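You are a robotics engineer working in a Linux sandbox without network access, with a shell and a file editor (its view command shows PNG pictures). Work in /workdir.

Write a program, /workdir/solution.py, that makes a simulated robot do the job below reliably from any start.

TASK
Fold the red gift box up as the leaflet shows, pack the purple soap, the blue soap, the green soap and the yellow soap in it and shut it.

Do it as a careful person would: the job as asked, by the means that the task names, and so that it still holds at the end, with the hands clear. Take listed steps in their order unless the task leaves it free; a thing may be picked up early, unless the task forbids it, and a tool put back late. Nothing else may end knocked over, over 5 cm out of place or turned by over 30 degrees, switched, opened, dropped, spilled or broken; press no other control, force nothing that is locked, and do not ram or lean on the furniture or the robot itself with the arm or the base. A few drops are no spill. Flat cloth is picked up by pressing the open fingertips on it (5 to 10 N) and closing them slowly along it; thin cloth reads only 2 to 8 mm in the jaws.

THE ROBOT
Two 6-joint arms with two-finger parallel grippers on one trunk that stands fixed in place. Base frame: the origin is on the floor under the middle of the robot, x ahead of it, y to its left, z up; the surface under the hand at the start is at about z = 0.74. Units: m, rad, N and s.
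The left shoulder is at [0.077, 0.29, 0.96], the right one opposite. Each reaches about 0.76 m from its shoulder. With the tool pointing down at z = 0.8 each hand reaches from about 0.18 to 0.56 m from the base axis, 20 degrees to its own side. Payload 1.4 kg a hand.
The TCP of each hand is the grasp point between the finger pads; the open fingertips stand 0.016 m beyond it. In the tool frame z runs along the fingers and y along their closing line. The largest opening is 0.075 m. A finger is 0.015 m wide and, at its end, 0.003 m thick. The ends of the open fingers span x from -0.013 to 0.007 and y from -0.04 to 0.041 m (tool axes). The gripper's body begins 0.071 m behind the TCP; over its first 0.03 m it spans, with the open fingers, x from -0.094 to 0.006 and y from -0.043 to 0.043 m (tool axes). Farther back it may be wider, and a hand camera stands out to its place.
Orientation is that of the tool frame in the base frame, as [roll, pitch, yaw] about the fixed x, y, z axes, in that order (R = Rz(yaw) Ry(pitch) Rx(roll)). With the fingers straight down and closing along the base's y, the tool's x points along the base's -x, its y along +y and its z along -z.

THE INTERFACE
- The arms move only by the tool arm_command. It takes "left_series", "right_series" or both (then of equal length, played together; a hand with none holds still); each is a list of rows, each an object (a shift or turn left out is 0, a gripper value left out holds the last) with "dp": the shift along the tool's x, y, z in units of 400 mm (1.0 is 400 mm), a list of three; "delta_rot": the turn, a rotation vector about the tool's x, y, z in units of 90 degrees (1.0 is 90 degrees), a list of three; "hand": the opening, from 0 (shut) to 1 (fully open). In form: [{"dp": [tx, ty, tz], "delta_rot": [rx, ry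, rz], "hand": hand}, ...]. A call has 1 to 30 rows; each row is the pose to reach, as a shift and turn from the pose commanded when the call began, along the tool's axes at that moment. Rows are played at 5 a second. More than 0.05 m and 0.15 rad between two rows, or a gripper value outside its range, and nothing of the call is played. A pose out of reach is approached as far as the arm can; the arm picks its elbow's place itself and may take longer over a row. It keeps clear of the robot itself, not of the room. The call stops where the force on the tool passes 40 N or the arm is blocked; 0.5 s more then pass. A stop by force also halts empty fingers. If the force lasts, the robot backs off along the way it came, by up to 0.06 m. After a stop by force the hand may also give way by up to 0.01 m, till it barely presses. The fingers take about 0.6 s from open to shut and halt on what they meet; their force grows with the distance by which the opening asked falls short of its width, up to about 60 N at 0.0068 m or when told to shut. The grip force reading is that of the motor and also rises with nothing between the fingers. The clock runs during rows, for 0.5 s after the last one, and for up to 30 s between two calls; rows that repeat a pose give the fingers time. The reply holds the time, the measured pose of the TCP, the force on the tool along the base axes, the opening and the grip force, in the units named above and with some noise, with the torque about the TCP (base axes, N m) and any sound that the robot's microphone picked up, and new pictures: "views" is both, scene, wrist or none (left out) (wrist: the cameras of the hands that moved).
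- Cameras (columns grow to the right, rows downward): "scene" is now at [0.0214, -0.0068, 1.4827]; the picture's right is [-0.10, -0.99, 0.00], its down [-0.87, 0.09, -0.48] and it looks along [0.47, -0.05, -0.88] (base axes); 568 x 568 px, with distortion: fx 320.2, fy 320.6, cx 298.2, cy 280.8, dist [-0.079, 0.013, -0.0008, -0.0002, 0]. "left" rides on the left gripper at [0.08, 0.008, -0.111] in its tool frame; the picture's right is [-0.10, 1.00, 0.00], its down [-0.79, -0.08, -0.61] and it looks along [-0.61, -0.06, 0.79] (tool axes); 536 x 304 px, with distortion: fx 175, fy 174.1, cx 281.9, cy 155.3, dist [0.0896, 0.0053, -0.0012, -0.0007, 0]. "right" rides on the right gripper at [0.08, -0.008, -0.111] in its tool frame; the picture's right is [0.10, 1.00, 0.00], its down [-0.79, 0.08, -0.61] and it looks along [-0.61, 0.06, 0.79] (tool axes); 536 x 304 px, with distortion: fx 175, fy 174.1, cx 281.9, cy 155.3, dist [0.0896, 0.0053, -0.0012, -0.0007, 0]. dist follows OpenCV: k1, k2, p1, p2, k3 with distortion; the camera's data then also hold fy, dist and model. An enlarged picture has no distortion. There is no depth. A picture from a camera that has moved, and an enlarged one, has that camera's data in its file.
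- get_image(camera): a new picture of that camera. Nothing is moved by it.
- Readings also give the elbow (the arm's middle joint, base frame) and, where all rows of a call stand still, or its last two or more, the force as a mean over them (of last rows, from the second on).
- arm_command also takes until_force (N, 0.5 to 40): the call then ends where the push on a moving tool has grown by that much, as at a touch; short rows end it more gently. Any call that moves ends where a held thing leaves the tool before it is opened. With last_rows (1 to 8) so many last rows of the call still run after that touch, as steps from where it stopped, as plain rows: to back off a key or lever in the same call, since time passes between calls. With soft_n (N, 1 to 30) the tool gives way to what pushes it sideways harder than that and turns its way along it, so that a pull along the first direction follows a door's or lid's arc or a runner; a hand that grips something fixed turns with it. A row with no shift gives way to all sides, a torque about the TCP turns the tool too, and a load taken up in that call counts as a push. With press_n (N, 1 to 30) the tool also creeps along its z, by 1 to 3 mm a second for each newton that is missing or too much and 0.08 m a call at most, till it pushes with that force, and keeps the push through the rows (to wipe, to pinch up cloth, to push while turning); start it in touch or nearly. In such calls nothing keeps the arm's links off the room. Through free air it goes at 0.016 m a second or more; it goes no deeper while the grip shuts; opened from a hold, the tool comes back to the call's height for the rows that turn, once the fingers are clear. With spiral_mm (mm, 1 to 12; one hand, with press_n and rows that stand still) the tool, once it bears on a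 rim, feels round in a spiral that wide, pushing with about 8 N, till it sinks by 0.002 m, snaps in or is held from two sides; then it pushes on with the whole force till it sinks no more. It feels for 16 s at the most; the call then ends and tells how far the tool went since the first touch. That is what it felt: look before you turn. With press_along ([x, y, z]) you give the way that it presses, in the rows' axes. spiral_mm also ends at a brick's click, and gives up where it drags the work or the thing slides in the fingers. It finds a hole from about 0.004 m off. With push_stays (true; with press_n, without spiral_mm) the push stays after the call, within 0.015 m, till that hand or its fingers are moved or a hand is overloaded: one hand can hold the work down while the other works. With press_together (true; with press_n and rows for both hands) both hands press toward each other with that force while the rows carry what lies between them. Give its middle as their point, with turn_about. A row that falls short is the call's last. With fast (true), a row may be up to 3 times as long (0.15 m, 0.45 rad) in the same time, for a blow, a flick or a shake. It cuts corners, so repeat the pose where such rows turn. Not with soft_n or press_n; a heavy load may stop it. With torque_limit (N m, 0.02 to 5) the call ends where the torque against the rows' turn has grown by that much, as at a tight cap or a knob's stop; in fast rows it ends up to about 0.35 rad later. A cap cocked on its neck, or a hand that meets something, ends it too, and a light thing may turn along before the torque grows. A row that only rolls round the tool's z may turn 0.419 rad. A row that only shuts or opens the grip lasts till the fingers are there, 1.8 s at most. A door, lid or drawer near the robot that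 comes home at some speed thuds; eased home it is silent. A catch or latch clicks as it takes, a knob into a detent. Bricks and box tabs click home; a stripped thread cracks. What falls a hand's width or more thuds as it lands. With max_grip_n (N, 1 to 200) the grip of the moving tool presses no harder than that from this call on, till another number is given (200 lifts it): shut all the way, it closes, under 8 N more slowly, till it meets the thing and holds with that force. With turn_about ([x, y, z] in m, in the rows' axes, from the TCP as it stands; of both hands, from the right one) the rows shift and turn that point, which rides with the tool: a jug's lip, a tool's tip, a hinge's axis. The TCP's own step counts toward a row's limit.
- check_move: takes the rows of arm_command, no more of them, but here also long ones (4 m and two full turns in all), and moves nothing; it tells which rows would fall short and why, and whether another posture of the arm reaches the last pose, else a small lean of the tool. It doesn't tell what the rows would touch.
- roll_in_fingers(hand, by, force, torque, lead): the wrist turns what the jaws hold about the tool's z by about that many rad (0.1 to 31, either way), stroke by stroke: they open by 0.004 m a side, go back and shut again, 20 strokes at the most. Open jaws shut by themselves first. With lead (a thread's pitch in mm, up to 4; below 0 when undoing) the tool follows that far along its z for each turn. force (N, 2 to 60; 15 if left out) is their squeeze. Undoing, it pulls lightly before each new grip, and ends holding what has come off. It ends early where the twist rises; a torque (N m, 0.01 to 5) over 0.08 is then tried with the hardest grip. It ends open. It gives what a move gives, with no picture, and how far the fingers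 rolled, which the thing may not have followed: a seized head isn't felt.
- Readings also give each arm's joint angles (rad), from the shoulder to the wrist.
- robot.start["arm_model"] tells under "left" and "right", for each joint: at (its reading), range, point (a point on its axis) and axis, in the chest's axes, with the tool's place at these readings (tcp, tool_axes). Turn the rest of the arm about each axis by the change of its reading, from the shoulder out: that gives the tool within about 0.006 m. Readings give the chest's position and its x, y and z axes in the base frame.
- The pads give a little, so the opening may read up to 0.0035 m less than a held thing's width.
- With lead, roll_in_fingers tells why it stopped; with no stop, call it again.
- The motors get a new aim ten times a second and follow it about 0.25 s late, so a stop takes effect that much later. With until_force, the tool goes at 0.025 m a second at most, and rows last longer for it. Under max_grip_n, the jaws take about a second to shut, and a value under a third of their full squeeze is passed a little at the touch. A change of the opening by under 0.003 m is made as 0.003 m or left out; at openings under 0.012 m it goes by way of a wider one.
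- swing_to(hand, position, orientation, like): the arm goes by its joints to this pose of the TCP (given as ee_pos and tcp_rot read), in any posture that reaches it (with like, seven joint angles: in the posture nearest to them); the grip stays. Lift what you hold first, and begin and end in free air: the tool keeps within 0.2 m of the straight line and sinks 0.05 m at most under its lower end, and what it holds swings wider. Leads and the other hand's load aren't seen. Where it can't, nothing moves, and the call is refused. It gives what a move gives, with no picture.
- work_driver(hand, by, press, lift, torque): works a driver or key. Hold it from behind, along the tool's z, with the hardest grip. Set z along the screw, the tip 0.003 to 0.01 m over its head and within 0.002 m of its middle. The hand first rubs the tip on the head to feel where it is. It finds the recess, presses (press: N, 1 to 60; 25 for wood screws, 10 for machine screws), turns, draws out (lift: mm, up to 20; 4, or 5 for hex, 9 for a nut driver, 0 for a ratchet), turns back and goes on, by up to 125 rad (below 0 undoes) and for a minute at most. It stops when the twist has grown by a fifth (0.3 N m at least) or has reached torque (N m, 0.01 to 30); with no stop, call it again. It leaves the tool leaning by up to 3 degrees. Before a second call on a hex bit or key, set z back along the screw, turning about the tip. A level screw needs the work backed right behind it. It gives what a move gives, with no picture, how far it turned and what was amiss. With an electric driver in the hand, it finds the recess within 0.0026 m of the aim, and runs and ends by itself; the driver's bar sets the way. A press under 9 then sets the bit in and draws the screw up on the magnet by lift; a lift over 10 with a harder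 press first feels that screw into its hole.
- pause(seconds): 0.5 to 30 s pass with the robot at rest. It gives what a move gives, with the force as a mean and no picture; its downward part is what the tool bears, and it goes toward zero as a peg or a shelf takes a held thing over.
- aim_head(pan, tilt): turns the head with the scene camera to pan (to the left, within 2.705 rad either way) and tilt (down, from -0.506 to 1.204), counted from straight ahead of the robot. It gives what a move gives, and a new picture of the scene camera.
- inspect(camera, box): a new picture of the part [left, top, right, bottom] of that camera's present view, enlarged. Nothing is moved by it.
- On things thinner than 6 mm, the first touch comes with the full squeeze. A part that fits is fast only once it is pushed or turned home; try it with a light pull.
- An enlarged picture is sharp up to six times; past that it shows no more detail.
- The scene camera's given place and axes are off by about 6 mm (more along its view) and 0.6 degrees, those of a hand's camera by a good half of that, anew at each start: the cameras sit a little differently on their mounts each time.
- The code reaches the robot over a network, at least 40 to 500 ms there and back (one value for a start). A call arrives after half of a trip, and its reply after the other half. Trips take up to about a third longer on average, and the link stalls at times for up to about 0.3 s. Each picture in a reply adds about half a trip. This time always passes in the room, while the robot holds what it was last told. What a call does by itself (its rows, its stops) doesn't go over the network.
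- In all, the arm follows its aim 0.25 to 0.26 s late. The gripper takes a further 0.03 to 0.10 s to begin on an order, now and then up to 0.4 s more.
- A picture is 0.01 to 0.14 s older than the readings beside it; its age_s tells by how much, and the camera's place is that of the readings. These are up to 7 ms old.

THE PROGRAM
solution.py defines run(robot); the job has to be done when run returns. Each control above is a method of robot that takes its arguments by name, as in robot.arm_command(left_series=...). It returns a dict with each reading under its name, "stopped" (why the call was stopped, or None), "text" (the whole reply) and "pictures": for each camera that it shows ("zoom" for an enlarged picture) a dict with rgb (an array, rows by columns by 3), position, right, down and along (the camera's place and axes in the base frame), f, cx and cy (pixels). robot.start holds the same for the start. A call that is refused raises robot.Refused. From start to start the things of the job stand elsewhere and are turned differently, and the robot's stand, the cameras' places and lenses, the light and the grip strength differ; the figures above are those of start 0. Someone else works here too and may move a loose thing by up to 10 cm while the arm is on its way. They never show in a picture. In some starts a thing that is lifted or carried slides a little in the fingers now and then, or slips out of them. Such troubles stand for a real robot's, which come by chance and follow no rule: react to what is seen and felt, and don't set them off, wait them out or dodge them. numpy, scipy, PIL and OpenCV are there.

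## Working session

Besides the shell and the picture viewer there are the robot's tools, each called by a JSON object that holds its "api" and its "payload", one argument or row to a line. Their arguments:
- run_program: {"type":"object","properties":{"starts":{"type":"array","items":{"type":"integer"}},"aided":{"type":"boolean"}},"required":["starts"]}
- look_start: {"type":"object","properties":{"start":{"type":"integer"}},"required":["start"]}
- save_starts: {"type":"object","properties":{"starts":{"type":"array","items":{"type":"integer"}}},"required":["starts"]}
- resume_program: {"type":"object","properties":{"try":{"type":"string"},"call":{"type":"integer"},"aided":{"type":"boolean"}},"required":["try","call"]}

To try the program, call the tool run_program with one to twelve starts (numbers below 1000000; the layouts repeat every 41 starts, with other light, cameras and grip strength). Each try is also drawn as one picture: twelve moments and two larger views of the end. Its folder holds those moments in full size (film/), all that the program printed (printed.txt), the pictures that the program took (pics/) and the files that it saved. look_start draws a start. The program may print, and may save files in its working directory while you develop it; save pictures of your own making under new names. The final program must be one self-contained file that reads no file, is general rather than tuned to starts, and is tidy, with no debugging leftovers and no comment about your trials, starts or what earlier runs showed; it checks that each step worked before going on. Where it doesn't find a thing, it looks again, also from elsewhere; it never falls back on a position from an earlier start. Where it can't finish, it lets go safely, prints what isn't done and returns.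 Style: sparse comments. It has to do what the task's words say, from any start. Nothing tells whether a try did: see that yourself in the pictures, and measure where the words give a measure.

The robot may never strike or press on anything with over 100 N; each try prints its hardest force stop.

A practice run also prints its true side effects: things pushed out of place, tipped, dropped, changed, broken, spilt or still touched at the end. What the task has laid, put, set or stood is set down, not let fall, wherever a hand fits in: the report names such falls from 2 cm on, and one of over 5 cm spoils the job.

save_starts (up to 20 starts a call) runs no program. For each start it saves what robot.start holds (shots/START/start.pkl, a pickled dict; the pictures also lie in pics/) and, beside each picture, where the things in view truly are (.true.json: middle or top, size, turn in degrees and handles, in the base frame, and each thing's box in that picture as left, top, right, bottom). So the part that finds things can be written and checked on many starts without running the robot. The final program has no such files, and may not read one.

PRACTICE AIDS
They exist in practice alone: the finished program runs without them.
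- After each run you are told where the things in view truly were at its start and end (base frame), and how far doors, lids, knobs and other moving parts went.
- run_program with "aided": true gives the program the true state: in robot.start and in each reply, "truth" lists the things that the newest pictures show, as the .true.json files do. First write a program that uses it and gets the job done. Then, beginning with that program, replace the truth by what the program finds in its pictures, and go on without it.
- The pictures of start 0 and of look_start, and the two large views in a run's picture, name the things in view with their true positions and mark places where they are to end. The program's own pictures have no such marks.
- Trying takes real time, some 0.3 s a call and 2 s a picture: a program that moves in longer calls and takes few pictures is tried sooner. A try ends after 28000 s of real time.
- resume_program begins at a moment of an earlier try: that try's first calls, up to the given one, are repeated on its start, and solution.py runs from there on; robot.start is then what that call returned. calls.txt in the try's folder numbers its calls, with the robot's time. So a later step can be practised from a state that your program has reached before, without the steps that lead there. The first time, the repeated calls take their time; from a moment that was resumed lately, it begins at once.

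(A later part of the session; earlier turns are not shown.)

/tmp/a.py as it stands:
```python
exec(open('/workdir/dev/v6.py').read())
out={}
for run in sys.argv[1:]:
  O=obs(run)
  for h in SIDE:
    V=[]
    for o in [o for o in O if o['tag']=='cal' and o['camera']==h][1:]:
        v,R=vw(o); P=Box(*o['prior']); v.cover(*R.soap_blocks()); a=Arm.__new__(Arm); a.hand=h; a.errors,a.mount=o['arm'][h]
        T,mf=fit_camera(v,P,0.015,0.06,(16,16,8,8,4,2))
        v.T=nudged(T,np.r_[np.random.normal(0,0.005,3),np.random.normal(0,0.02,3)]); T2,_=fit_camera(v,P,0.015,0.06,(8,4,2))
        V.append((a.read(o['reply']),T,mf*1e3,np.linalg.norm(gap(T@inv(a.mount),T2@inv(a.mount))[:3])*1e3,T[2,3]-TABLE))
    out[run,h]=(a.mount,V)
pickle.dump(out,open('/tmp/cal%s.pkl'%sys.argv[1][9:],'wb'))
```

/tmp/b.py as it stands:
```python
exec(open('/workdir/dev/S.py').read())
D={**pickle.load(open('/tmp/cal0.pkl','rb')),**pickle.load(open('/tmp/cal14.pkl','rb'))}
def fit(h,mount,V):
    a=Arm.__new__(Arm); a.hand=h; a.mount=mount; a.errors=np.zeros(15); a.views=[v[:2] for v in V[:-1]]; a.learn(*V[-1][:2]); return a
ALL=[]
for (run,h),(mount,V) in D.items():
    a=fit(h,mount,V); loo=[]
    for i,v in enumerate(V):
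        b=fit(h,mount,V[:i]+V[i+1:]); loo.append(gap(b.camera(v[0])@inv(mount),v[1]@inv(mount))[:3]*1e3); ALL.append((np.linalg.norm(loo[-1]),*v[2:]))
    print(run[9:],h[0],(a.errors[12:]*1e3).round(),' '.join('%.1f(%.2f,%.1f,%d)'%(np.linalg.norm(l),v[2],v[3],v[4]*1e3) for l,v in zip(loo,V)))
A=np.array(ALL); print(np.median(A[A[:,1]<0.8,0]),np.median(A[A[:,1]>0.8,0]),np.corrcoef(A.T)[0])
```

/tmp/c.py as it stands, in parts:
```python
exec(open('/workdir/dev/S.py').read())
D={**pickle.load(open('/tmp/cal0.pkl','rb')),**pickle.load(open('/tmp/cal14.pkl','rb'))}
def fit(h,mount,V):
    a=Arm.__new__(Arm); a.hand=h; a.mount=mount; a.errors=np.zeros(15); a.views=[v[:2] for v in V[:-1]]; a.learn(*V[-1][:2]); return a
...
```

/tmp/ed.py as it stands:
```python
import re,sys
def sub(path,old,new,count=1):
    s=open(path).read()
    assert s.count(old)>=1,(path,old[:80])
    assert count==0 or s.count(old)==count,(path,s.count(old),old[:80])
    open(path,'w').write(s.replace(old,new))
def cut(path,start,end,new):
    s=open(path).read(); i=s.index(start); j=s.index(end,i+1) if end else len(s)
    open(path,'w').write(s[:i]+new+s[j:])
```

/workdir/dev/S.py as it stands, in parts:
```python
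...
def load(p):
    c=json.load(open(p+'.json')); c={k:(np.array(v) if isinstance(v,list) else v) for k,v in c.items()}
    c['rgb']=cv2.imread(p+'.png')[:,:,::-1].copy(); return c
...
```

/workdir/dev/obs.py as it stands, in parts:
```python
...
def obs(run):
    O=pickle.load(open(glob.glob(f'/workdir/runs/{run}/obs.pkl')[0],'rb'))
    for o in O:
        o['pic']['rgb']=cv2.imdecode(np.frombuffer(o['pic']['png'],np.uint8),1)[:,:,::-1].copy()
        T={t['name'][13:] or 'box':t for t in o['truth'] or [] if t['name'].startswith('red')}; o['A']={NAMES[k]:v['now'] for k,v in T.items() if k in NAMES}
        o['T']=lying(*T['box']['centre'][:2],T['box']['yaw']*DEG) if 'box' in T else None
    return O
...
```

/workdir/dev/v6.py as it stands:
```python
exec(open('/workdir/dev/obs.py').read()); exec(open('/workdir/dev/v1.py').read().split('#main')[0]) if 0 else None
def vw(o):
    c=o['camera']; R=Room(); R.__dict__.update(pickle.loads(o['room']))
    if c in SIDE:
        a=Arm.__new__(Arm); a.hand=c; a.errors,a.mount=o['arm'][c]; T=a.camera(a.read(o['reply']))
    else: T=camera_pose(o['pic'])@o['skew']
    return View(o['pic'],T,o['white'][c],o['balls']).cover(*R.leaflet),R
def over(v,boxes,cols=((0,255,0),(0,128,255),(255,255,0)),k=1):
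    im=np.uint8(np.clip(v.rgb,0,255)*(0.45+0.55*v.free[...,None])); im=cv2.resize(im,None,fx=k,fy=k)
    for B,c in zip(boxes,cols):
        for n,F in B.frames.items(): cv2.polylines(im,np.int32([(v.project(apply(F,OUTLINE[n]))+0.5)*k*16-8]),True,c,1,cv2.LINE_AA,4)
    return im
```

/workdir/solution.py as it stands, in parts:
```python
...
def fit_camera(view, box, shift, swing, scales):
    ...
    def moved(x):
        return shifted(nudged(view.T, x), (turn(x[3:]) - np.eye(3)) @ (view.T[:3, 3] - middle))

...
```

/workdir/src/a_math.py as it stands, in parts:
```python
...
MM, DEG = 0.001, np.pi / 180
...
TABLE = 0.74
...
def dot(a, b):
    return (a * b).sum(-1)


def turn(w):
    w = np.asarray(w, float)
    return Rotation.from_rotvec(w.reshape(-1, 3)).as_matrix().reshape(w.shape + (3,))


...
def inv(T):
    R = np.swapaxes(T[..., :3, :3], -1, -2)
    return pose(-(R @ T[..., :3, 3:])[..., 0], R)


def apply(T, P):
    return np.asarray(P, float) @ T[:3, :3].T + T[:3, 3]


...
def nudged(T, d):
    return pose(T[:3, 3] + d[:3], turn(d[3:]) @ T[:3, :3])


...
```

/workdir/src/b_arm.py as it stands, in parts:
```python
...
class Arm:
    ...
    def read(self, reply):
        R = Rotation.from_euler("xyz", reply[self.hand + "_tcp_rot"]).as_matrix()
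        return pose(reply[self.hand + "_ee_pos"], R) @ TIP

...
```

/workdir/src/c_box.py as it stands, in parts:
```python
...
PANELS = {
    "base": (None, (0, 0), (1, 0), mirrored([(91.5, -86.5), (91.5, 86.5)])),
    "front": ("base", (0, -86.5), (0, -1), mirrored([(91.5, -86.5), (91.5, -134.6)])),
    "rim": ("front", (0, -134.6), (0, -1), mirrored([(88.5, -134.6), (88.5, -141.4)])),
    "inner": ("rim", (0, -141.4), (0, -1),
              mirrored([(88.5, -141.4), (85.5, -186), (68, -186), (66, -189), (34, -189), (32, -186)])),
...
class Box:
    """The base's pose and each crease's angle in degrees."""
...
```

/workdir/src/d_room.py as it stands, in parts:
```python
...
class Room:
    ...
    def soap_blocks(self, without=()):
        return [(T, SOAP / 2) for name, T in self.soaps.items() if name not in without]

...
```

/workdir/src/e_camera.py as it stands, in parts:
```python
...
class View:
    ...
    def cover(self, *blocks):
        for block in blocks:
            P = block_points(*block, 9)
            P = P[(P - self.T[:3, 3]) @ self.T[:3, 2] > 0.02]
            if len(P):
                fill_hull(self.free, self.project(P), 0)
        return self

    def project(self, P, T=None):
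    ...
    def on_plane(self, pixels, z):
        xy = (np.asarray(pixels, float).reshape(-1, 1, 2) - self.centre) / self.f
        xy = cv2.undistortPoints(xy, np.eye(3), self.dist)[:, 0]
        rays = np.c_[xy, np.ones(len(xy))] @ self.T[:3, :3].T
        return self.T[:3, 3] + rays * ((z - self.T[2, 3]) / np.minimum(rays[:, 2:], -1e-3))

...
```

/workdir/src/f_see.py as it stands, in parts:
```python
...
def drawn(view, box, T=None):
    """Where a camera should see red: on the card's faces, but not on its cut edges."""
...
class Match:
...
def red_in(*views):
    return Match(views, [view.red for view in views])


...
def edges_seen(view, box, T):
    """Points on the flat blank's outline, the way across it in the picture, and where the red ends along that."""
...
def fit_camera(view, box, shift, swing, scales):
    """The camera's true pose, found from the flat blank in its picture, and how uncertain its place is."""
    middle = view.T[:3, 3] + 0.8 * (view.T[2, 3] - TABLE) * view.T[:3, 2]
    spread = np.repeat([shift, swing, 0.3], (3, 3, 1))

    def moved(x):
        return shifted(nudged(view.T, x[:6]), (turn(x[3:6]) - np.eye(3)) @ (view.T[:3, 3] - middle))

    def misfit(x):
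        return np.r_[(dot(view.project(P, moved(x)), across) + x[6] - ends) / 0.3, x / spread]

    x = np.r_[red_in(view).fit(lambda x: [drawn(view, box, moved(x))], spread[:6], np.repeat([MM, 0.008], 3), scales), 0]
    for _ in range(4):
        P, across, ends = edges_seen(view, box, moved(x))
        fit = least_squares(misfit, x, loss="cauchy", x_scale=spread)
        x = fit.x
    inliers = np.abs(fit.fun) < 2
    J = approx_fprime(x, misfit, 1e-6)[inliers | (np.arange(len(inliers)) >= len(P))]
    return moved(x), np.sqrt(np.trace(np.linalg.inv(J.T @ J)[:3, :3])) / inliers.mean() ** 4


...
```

View /workdir/pics/m.png

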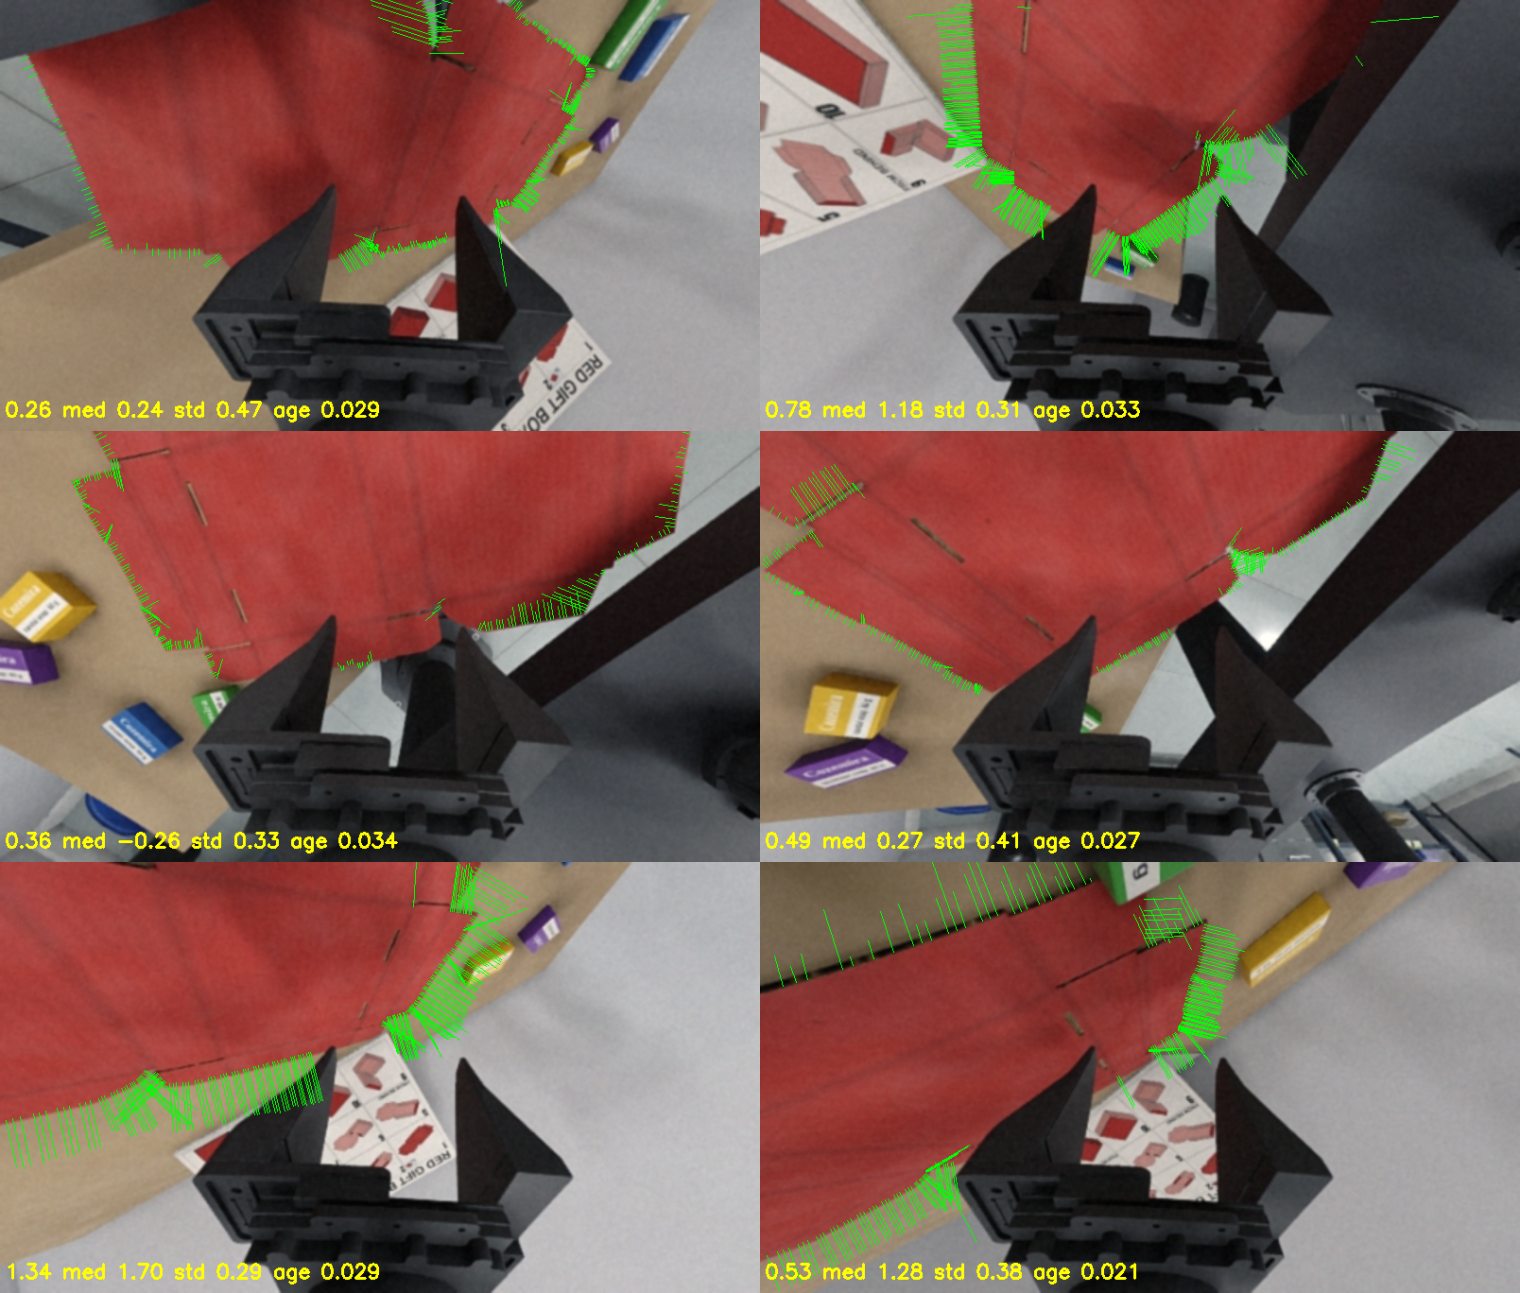

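```bash
cd /workdir && cat > /tmp/e.py <<'E'
exec(open('/workdir/dev/ed.py').read())
f='/workdir/src/f_see.py'
sub(f,'spread = np.repeat([shift, swing, 0.3], (3, 3, 1))','spread = np.repeat([shift, swing], 3)')
sub(f,'nudged(view.T, x[:6]), (turn(x[3:6])','nudged(view.T, x), (turn(x[3:])')
sub(f,'across) + x[6] - ends)','across) - ends)')
sub(f,'x = np.r_[red_in(view).fit(lambda x: [drawn(view, box, moved(x))], spread[:6], np.repeat([MM, 0.008], 3), scales), 0]','x = red_in(view).fit(lambda x: [drawn(view, box, moved(x))], spread, np.repeat([MM, 0.008], 3), scales)')
E
python /tmp/e.py; export OMP_NUM_THREADS=1 OPENBLAS_NUM_THREADS=1; python /tmp/a.py 074_start0 074_start1 074_start3 & python /tmp/a.py 074_start14 074_start21 074_start26; wait;  python /tmp/b.py; python /tmp/c.py | head -7
cat > /tmp/d.py <<'E'
exec(open('/workdir/dev/v6.py').read())
D={**pickle.load(open('/tmp/cal0.pkl','rb')),**pickle.load(open('/tmp/cal14.pkl','rb'))}; A=[]
for (run,h),(m,V) in D.items():
  for o,u in zip([o for o in obs(run) if o['tag']=='cal' and o['camera']==h][1:],V):
    if u[2]>1: continue
    v,R=vw(o); P=Box(*o['prior']); v.cover(*R.soap_blocks()); v.T=T=u[1]
    X,ac,en=edges_seen(v,P,T); px=v.project(X,T); r=en-dot(px,ac); Y=v.on_plane(px+ac*r[:,None],TABLE+0.003); sc=np.linalg.norm(v.on_plane(px+ac,TABLE+0.003)-X,axis=1)
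    A.append(apply(inv(P.T),Y)[sc<0.002])
A=np.concatenate(A)*1e3; A[:,0]=np.abs(A[:,0]); im=np.full((1100,1500,3),255,np.uint8); k=5.5
def pix(P): return np.int32(np.c_[(P[:,1]+195)%280*k*0.96,(150-P[:,0])*k+(P[:,1]>85)*530])
for n,(_,_,_,ol) in PANELS.items():
    Q=np.concatenate([np.linspace(a,b,150) for a,b in zip(ol,ol[1:]+ol[:1])])
    for p in pix(Q[Q[:,0]>55]): cv2.circle(im,p,1,(0,0,255),-1)
for p in pix(A[A[:,0]>55]): im[np.clip(p[1],0,1099),np.clip(p[0],0,1499)]=0
cv2.imwrite('/workdir/pics/m.png',im)
for y in list(range(142,190,4))+[200,240,270,278,282,286,300,310,320,330]: s=A[(np.abs(A[:,1]-y)<1.5)&(A[:,0]>60)]; print(y,len(s),np.median(s[:,:2],0).round(1) if len(s) else '',end=' | ')
E
python /tmp/d.py
```

```text
0 l [-12.   0.   0.] 2.3(1.04,1.0,267) 6.5(1.10,0.9,176) 1.7(0.78,0.5,194) 1.0(1.15,0.5,149) 1.0(0.62,0.2,191) 1.0(1.24,0.2,267) 1.0(2.90,0.5,146) 2.5(0.42,0.2,150)
0 r [-6.  0.  4.] 6.5(0.38,0.3,186) 4.9(0.57,0.5,233) 1.8(0.36,0.1,274) 1.7(0.78,0.2,265) 3.4(1.54,1.7,174) 3.6(0.73,0.1,102) 5.2(1.45,0.4,175) 3.9(0.40,0.2,286)
1 l [-18.  -1.  -1.] 6.6(0.97,0.2,188) 7.7(1.57,3.7,170) 2.6(0.71,0.2,185) 2.3(3.00,1.7,136) 5.2(0.71,0.2,212) 6.1(1.90,0.5,222) 6.9(3.78,2.2,155) 4.5(0.95,0.0,213)
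1 r [-8.  2.  1.] 6.4(2.04,0.2,172) 10.8(2.39,0.7,115) 2.3(1.12,1.0,260) 3.1(1.03,0.2,266) 5.3(0.51,0.2,218) 4.2(0.50,0.2,276) 3.2(3.07,1.4,247) 4.4(1.04,0.1,107)
3 l [15. 21. -0.] 3.8(0.88,0.3,194) 3.6(0.51,0.1,178) 22.6(4.02,3.3,142) 11.1(1.15,2.1,246) 6.2(0.52,0.4,215) 8.5(1.55,1.0,231) 11.8(9.47,3.7,180) 6.0(2.42,1.5,270)
3 r [16. 15.  0.] 4.5(1.29,0.7,256) 1.1(0.66,0.4,286) 3.0(0.40,0.3,166) 3.6(1.57,0.5,174) 5.0(1.00,0.2,197) 1.2(0.53,0.1,280) 3.1(2.89,0.3,289) 2.9(0.89,0.9,145)
14 l [-1.  2. -1.] 4.2(0.57,0.3,226) 3.1(1.29,0.1,201) 2.7(1.51,0.9,214) 8.6(3.13,1.5,152) 3.8(1.38,0.4,103) 5.6(1.58,10.1,138) 2.5(2.18,2.4,255) 2.4(0.31,0.0,129)
14 r [15.  2. -6.] 4.3(0.64,3.4,243) 3.2(1.17,1.0,265) 5.5(1.71,0.7,167) 5.3(1.04,0.2,203) 6.5(1.77,0.3,137) 2.7(0.93,0.4,259) 2.6(0.70,1.0,237) 4.5(2.44,0.6,146)
21 l [-26.   5.   3.] 4.0(0.55,0.2,220) 3.9(1.05,0.5,264) 3.8(4.33,1.7,161) 7.7(10.93,1.4,119) 11.6(14.11,1.9,132) 4.9(2.14,1.4,246) 9.0(2.26,0.6,265) 1.2(0.44,0.1,142)
21 r [-9.  5.  1.] 6.3(0.39,0.2,184) 5.5(0.60,0.3,180) 5.6(0.80,0.3,108) 3.0(0.69,0.2,282) 5.1(1.82,0.6,163) 3.3(0.72,0.1,267) 2.1(0.71,0.1,256) 5.1(1.11,2.1,236)
26 l [ 6. -8.  1.] 4.7(0.32,0.1,238) 1.6(0.40,0.2,249) 1.9(0.52,0.2,238) 2.1(0.56,0.4,206) 4.4(0.65,0.5,198) 1.5(0.51,0.2,233) 2.2(0.70,0.1,244) 1.9(0.31,0.4,241)
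26 r [-14.  -3.  -0.] 3.3(0.56,0.4,202) 5.9(0.74,0.0,190) 3.1(0.66,0.7,82) 4.2(1.48,0.7,255) 7.8(0.65,0.3,181) 3.9(0.67,0.0,292) 3.4(0.89,0.2,113) 5.1(0.88,0.3,168)
3.1655227728749677 4.710394787855616 [ 1.     0.48   0.363 -0.266]
57 std dq [0.429 0.501 0.719 0.801 0.507 0.544] std pose [1.078 1.141 1.849 7.368 7.331 4.876]
0 corr move 0.04 grav -0.05 [0.018 0.   ]
1 corr move 0.24 grav -0.25 [ 0.073 -0.125]
2 corr move 0.10 grav -0.40 [ 0.002 -1.205]
3 corr move 0.30 grav 0.39 [0.098 0.989]
4 corr move 0.09 grav 0.37 [-0.057  1.207]
5 corr move -0.05 grav -0.28 [ 0.047 -5.77 ]
142 65 [102.6 141. ] | 146 60 [ 97.6 146.4] | 150 62 [103.5 150.2] | 154 29 [107.5 154.5] | 158 23 [110.1 157.6] | 162 38 [113.3 161.9] | 166 7 [114.7 165.4] | 170 18 [119.  170.4] | 174 13 [119.9 172.8] | 178 19 [122.6 177.4] | 182 18 [124.8 182.1] | 186 17 [126.7 186.9] | 200 16 [127.1 201.3] | 240 14 [126.8 238.6] | 270 11 [126.7 270.3] | 278 19 [119.6 277.5] | 282 19 [109.8 281.5] | 286 16 [ 99.9 285.3] | 300 12 [ 81.6 300.1] | 310 9 [ 78.8 309.8] | 320 8 [ 76.1 319.5] | 330 10 [ 72.9 329.2] | 
```

View /workdir/pics/m.png

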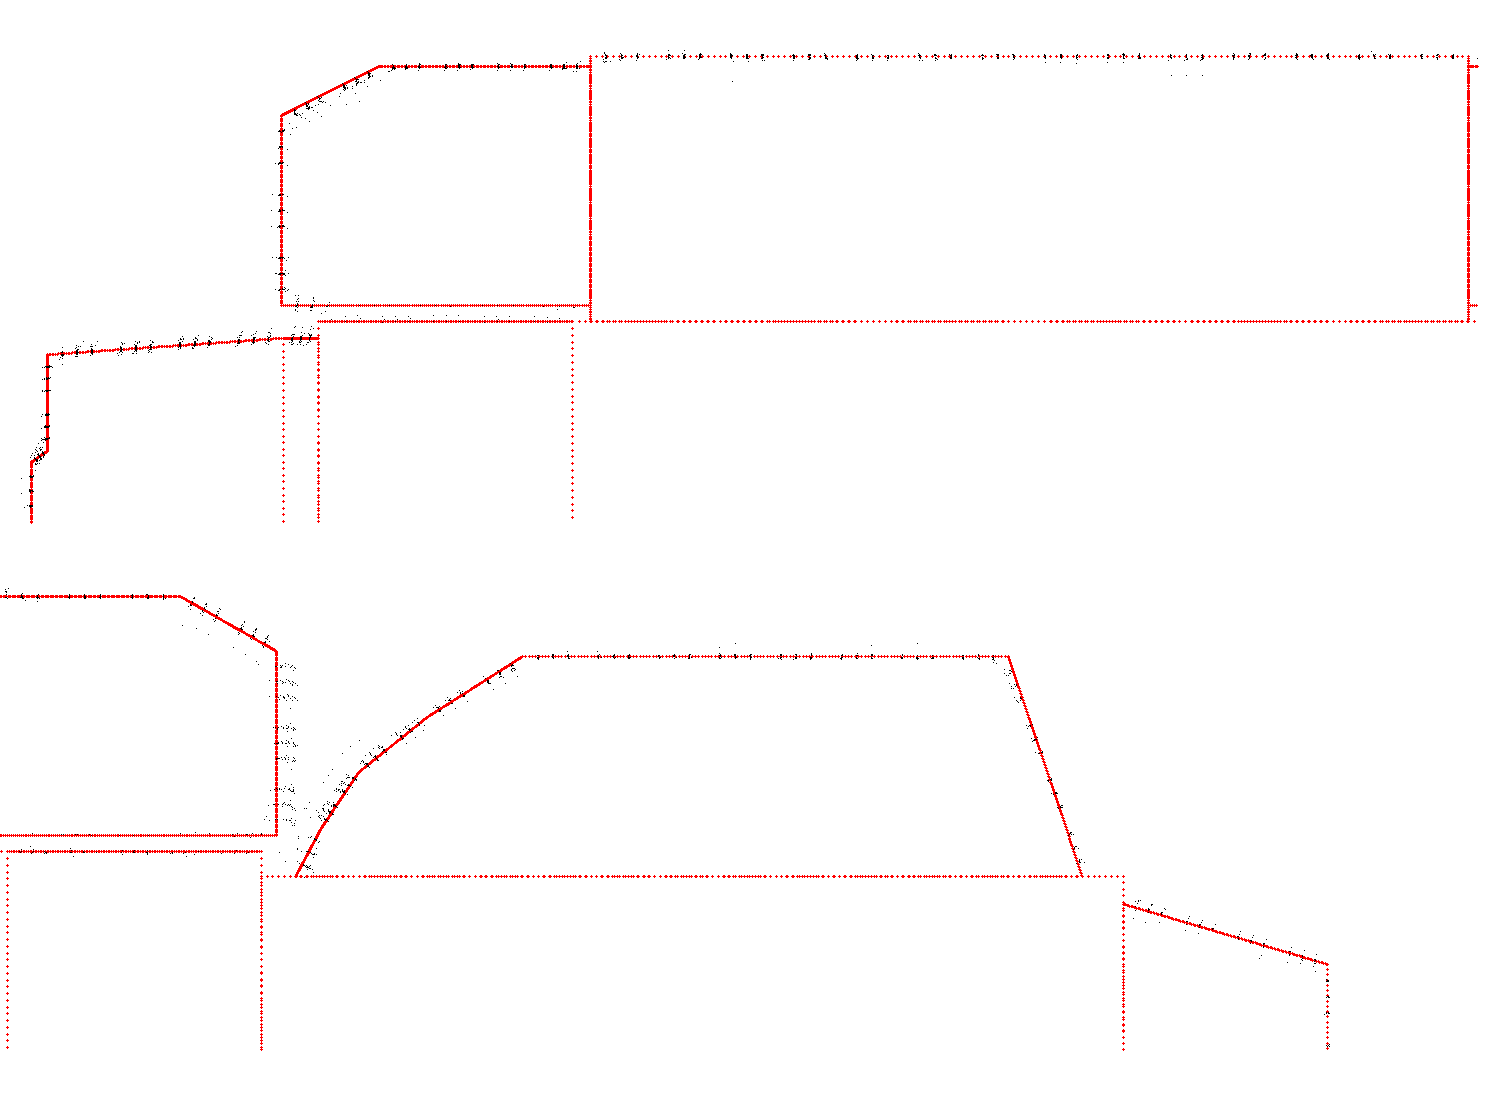

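```bash
cd /workdir && ls && wc -l src/*.py && cat src/a_math.py src/b_arm.py src/c_box.py
```

```text
__pycache__
dev
mk.py
old
pics
runs
shots
solution.py
src
start0
    94 src/a_math.py
   153 src/b_arm.py
    85 src/c_box.py
    99 src/d_room.py
   107 src/e_camera.py
   276 src/f_see.py
   167 src/g_rig.py
   444 src/h_strokes.py
   125 src/i_plan.py
   154 src/j_eyes.py
   231 src/k_fold.py
   194 src/l_soap.py
    72 src/m_main.py
  2201 total
import itertools
import re
from functools import cached_property

import cv2
import numpy as np
from scipy.optimize import approx_fprime, least_squares
from scipy.spatial import cKDTree
from scipy.spatial.transform import Rotation

MM, DEG = 0.001, np.pi / 180
EX, EY, UP = np.eye(3)
TABLE = 0.74


class Failed(Exception):
    pass


class Stopped(Exception):
    pass


def unit(v):
    v = np.asarray(v, float)
    return v / np.linalg.norm(v, axis=-1, keepdims=True)


def dot(a, b):
    return (a * b).sum(-1)


def turn(w):
    w = np.asarray(w, float)
    return Rotation.from_rotvec(w.reshape(-1, 3)).as_matrix().reshape(w.shape + (3,))


def rotvec(R):
    return Rotation.from_matrix(R[..., :3, :3]).as_rotvec()


def pose(p=(0, 0, 0), R=np.eye(3)):
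    p, R = np.asarray(p, float), np.asarray(R, float)
    T = np.zeros(np.broadcast_shapes(p.shape[:-1], R.shape[:-2]) + (4, 4))
    T[..., :3, :3], T[..., :3, 3], T[..., 3, 3] = R, p, 1
    return T


def inv(T):
    R = np.swapaxes(T[..., :3, :3], -1, -2)
    return pose(-(R @ T[..., :3, 3:])[..., 0], R)


def apply(T, P):
    return np.asarray(P, float) @ T[:3, :3].T + T[:3, 3]


def shifted(T, d):
    return pose(T[..., :3, 3] + d, T[..., :3, :3])


def backed(T, d):
    return shifted(T, -d * T[..., :3, 2])


def frame(z, x):
    z = unit(z)
    x = unit(x - z * dot(np.asarray(x, float), z)[..., None])
    return np.stack([x, np.cross(z, x), z + 0 * x], -1)


def gap(A, B):
    """Shift and turn (world axes) that lead from A to B."""
    return np.r_[B[:3, 3] - A[:3, 3], rotvec(B[:3, :3] @ A[:3, :3].T)]


def nudged(T, d):
    return pose(T[:3, 3] + d[:3], turn(d[3:]) @ T[:3, :3])


def between(A, B, step=0.04, swing=0.13):
    d = gap(A, B)
    n = max(1, int(np.ceil(max(np.linalg.norm(d[:3]) / step, np.linalg.norm(d[3:]) / swing))))
    return [nudged(A, d * i / n) for i in range(1, n + 1)]


def wrap(a, period=2 * np.pi):
    return (a + period / 2) % period - period / 2


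def every(*choices):
    return np.array(list(itertools.product(*choices)), float).T


# A hand's pose is that of the point between its fingertips.
SIDE = {"left": 1.0, "right": -1.0}
OTHER = {"left": "right", "right": "left"}
TIP = pose([-0.003, 0, 0.016])
WRIST = np.array([-0.0408, 0, -0.1824])
LOW = np.array([-2.583, -1.536, 0.035, -1.536, 0.035, -2.059])
HIGH = np.array([3.019, 2.059, 3.054, 1.536, 3.107, 2.059])
UPPER, FORE, NECK, KINK, JAWS = 0.264, 0.2522, 0.074, 0.2402, 0.075
UNSEEN_GIVE = np.array([0.3, 0.3, 0.3, 0.14, 0.12, 0.1])
STIFFNESS = np.array([280, 320, 260, 13.5, 13, 10]) / (1 + UNSEEN_GIVE)

# Spheres (x, y, z, radius) that fill a finger and the rest of the hand.
FINGER = MM * np.array([
    [5, 1.5, -2, 2], [-5, 1.5, -2, 2], [5, 3, -15, 3], [-6, 3, -15, 3], [-18, 3, -15, 3], [3, 6, -30, 6],
    [-14, 5, -30, 5], [-31, 5, -30, 5], [0, 11, -48, 9], [-25, 10, -48, 9], [-48, 8, -48, 8],
    [-2, 16, -66, 11], [-30, 16, -66, 11], [-58, 14, -66, 11], [-80, 12, -75, 11]])
PALM = MM * np.array([[x, y, -100, 18] for x in (-6, -41, -76) for y in (-28, 0, 28)]
                     + [[-41, 0, -135, 36], [83, 0, -127, 17], [55, 0, -135, 8], [28, 0, -140, 8]])
LINK_RADII = MM * np.array([40, 36, 30, 36, 46, 38, 38, 40, 42, 48, 44, 44, 44, 60])
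N_FINGERS = 2 * len(FINGER)
N_HAND = N_FINGERS + len(PALM)
RADII = np.r_[FINGER[:, 3], FINGER[:, 3], PALM[:, 3], LINK_RADII]
ENDS = np.flatnonzero(np.tile(FINGER[:, 2] > -0.02, 2))


def links(hand, q):
    """The hand's pose and the places of shoulder, elbow, fourth joint and wrist."""
    s = SIDE[hand]
    q = np.asarray(q, float)
    a, b, c, d, e, f = (q[..., i, None] for i in range(6))
    out = np.cos(a) * EX - s * np.sin(a) * EY
    across = np.cross(UP, out)

    def bent(angle):
        return out * np.sin(angle) + UP * np.cos(angle)

    shoulder = [0.06, 0.3 * s, 0.96] + 0.02 * out
    elbow = shoulder + UPPER * bent(b)
    fourth = elbow + FORE * bent(b + c - KINK)
    u = bent(b + c + d)
    wrist = fourth + NECK * u
    z = u * np.sin(e) - s * across * np.cos(e)
    x = np.cross(across, u)
    x = x * np.cos(f) - s * np.cross(z, x) * np.sin(f)
    R = np.stack([x, np.cross(z, x), z], -1)
    return pose(wrist - R @ WRIST, R), shoulder, elbow, fourth, wrist


def joints(hand, T):
    s = SIDE[hand]
    R = T[..., :3, :3]
    d = T[..., :3, 3] + R @ WRIST - [0.06, 0.3 * s, 0.96]
    out = unit(d * [1, 1, 0])
    across, x, z = np.cross(UP, out), R[..., 0], R[..., 2]
    pitch = np.arctan2(dot(z, out), z[..., 2]) % (2 * np.pi)
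    u = out * np.sin(pitch)[..., None] + UP * np.cos(pitch)[..., None]
    x0 = np.cross(across, u)
    e = d - NECK * u - 0.02 * out
    reach = np.linalg.norm(e, axis=-1)
    bend = np.arccos(np.clip((reach ** 2 - UPPER ** 2 - FORE ** 2) / (2 * UPPER * FORE), -1, 1))
    second = np.arctan2(dot(e, out), e[..., 2]) - np.arctan2(FORE * np.sin(bend), UPPER + FORE * np.cos(bend))
    return np.stack([-s * np.arctan2(out[..., 1], out[..., 0]), second, bend + KINK, pitch - second - bend - KINK,
                     np.pi / 2 + s * np.arcsin(np.clip(dot(z, across), -1, 1)),
                     -s * np.arctan2(dot(np.cross(x0, x), z), dot(x0, x))], -1)


def leeway(q):
    """How far a posture is from the joints' limits and from full stretch, in about millimetres."""
    room = np.minimum(q - LOW - [0, 0, 0, 0, 0.2, 0], HIGH - q - [0, 0, 0, 0, 0.2, 0]).min(-1)
    reach = np.sqrt(UPPER ** 2 + FORE ** 2 + 2 * UPPER * FORE * np.cos(np.maximum(q[..., 2] - KINK, 0)))
    return np.minimum(room * 80, (UPPER + FORE - 0.007 - reach) * 640)


def give(hand, q, load):
    """How far the soft joints yield when the fingertips exert this force and torque."""
    T, shoulder, elbow, fourth, wrist = links(hand, q)
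    s = SIDE[hand]
    foot = np.array([0.06, 0.3 * s, 0.96])
    across = np.cross(UP, unit(shoulder - foot))
    axes = -s * UP, across, across, across, s * np.cross(unit(wrist - fourth), across), -s * T[..., :3, 2]
    return np.stack([dot(axis, np.cross(T[..., :3, 3] - point, load[..., :3]) + load[..., 3:])
                     for axis, point in zip(axes, (foot, shoulder, elbow, fourth, wrist, wrist))], -1) / STIFFNESS


def hand_spheres(T, opening):
    sideways = np.r_[np.ones(len(FINGER)), -np.ones(len(FINGER)), np.zeros(len(PALM))][:, None] * EY
    P = np.r_[FINGER[:, :3], FINGER[:, :3] * [1, -1, 1], PALM[:, :3]]
    P = P + sideways * np.asarray(opening)[..., None, None] / 2
    return P @ np.swapaxes(T[..., :3, :3], -1, -2) + T[..., None, :3, 3]


def spheres(hand, q, opening):
    T, shoulder, elbow, fourth, wrist = links(hand, q)
    motor = unit(np.cross(wrist - fourth, np.cross(UP, shoulder - [0.06, 0.3 * SIDE[hand], 0])))
    arm = [wrist + 0.078 * motor, wrist + 0.04 * motor, wrist, (wrist + fourth) / 2]
    arm += [fourth + (elbow - fourth) * t for t in (0, 0.2, 0.4, 0.6, 0.8)]
    arm += [elbow + (shoulder - elbow) * t for t in (0, 0.25, 0.5, 0.75, 1)]
    return np.concatenate([hand_spheres(T, opening), np.stack(arm, -2)], -2)


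class Arm:
    """Where an arm truly is for its readings; learnt from what its camera sees."""
    SPREAD = np.r_[0.02, 0.02, 0.02, 0.05, 0.04, 0.04, [0.003] * 3, [0.007] * 3, 0.008, 0.008, 0.003]

    def __init__(self, hand, start):
        self.hand = hand
        self.errors = np.zeros(len(self.SPREAD))
        self.mount = inv(self.read(start)) @ camera_pose(start["pictures"][hand])
        self.views = []

    def read(self, reply):
        R = Rotation.from_euler("xyz", reply[self.hand + "_tcp_rot"]).as_matrix()
        return pose(reply[self.hand + "_ee_pos"], R) @ TIP

    def slack(self, q, errors):
        pitch = q[..., 1:4].sum(-1, keepdims=True)
        return errors[:6] + np.sin(pitch) * [0, 0, 0.003, 0.012, 0, 0]

    def true(self, T, errors=None):
        errors = self.errors if errors is None else errors
        q = joints(self.hand, T)
        off = T[..., :3, 3] - links(self.hand, q)[0][..., :3, 3]
        return shifted(links(self.hand, q + self.slack(q, errors))[0], errors[12:15] + off)

    def solve(self, T):
        return joints(self.hand, shifted(T, -self.errors[12:15]))

    def asked(self, q):
        return q - self.slack(q, self.errors)

    def order(self, T):
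        return links(self.hand, self.asked(self.solve(T)))[0]

    def at(self, q):
        return shifted(links(self.hand, q)[0], self.errors[12:15])

    def camera(self, T, errors=None):
        errors = self.errors if errors is None else errors
        return self.true(T, errors) @ nudged(self.mount, errors[6:12])

    def learn(self, reading, seen):
        self.views.append((reading, seen))
        readings, seen = (np.array(v) for v in zip(*self.views))
        tip = inv(self.mount)

        def misfit(errors):
            A, B = self.camera(readings, errors) @ tip, seen @ tip
            turned = rotvec(A[:, :3, :3] @ np.swapaxes(B[:, :3, :3], 1, 2))
            return np.r_[(A - B)[:, :3, 3].ravel() / 0.0013, turned.ravel() / 0.005, errors / self.SPREAD]

        self.errors = least_squares(misfit, self.errors, loss="soft_l1", f_scale=2, x_scale=self.SPREAD).x


# The blank in mm: x to its right side, y to the lid. Each panel has a parent, the middle of its crease,
# the way from there to its free edge, and an outline.
def mirrored(half):
    return half + [(-x, y) for x, y in half[::-1]]


PANELS = {
    "base": (None, (0, 0), (1, 0), mirrored([(91.5, -86.5), (91.5, 86.5)])),
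    "front": ("base", (0, -86.5), (0, -1), mirrored([(91.5, -86.5), (91.5, -134.6)])),
    "rim": ("front", (0, -134.6), (0, -1), mirrored([(88.5, -134.6), (88.5, -141.4)])),
    "inner": ("rim", (0, -141.4), (0, -1),
              mirrored([(88.5, -141.4), (85.5, -186), (68, -186), (66, -189), (34, -189), (32, -186)])),
    "back": ("base", (0, 86.5), (0, 1), mirrored([(91.5, 86.5), (91.5, 134.5)])),
    "lid": ("back", (0, 134.5), (0, 1), mirrored([(87, 134.5), (87, 297.7)])),
    "flap": ("lid", (0, 297.7), (0, 1), mirrored([(82, 297.7), (71, 336.5)]))}
for _mark, _s in (("+", 1), ("-", -1)):
    for _name, _parent, _crease, _way, _outline in (
            ("side", "base", (91.5, 0), (1, 0), [(91.5, -83.2), (139.7, -83.2), (139.7, 83.2), (91.5, 83.2)]),
            ("front ear", "side" + _mark, (116, -83.2), (0, -1),
             [(94.5, -83.2), (94.5, -141.7), (129, -141.7), (138, -123), (138, -83.2)]),
            ("back ear", "side" + _mark, (116, 83.2), (0, 1),
             [(94.5, 83.2), (94.5, 137.3), (128, 137.3), (138, 119), (138, 83.2)]),
            ("wing", "lid", (87, 216), (1, 0),
             [(87, 141), (96, 146), (106, 153), (116, 166), (127, 184), (127, 276), (87, 290)])):
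        PANELS[_name + _mark] = (_parent, (_s * _crease[0], _crease[1]), (_s * _way[0], _way[1]),
                                 [(_s * x, y) for x, y in _outline])
HALF_CARD = 1.5 * MM
FLAT, OUTLINE, EXTENT = {}, {}, {}
for _name, (_parent, _crease, _way, _outline) in PANELS.items():
    FLAT[_name] = pose(MM * np.r_[_crease, 0], frame(UP, np.r_[_way, 0.0]))
    _P = apply(inv(FLAT[_name]), MM * np.c_[_outline, np.zeros(len(_outline))])
    OUTLINE[_name] = _P if np.cross(_P, np.roll(_P, -1, 0))[:, 2].sum() > 0 else _P[::-1]
    EXTENT[_name] = pose((_P.max(0) + _P.min(0)) / 2), (_P.max(0) - _P.min(0)) / 2 + HALF_CARD * UP
CREASES = [name for name in PANELS if name != "base"]
JOINT = {name: inv(FLAT[PANELS[name][0]]) @ FLAT[name] for name in CREASES}


def hinge(degrees):
    c, s = np.cos(degrees * DEG), np.sin(degrees * DEG)
    return np.array([[c, 0, -s, 0], [0, 1, 0, 0], [s, 0, c, 0], [0, 0, 0, 1]])


def lying(x, y, yaw):
    return pose([x, y, TABLE + HALF_CARD], turn([0, 0, yaw]))


HOME = lying(0, 0, 0)


class Box:
    """The base's pose and each crease's angle in degrees."""

    def __init__(self, T, angles=None):
        self.T = T
        self.angles = dict(angles or dict.fromkeys(CREASES, 0.0))

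    def but(self, angles=(), T=None):
        return Box(self.T if T is None else T, {**self.angles, **dict(angles)})

    @cached_property
    def frames(self):
        F = {"base": self.T}
        for name in CREASES:
            F[name] = F[PANELS[name][0]] @ JOINT[name] @ hinge(self.angles[name])
        return F

    def point(self, x, y, z):
        return apply(self.T, MM * np.array([x, y, z - 1.5]))

    def blocks(self, without=()):
        return [(F @ EXTENT[name][0], EXTENT[name][1]) for name, F in self.frames.items() if name not in without]

    def corners(self):
        return np.concatenate([apply(F, OUTLINE[name]) for name, F in self.frames.items()])

    @property
    def place(self):
        """The move along the table that takes a box from HOME to here."""
        return self.T @ inv(HOME)

    @property
    def yaw(self):
        return np.arctan2(self.T[1, 0], self.T[0, 0])
```

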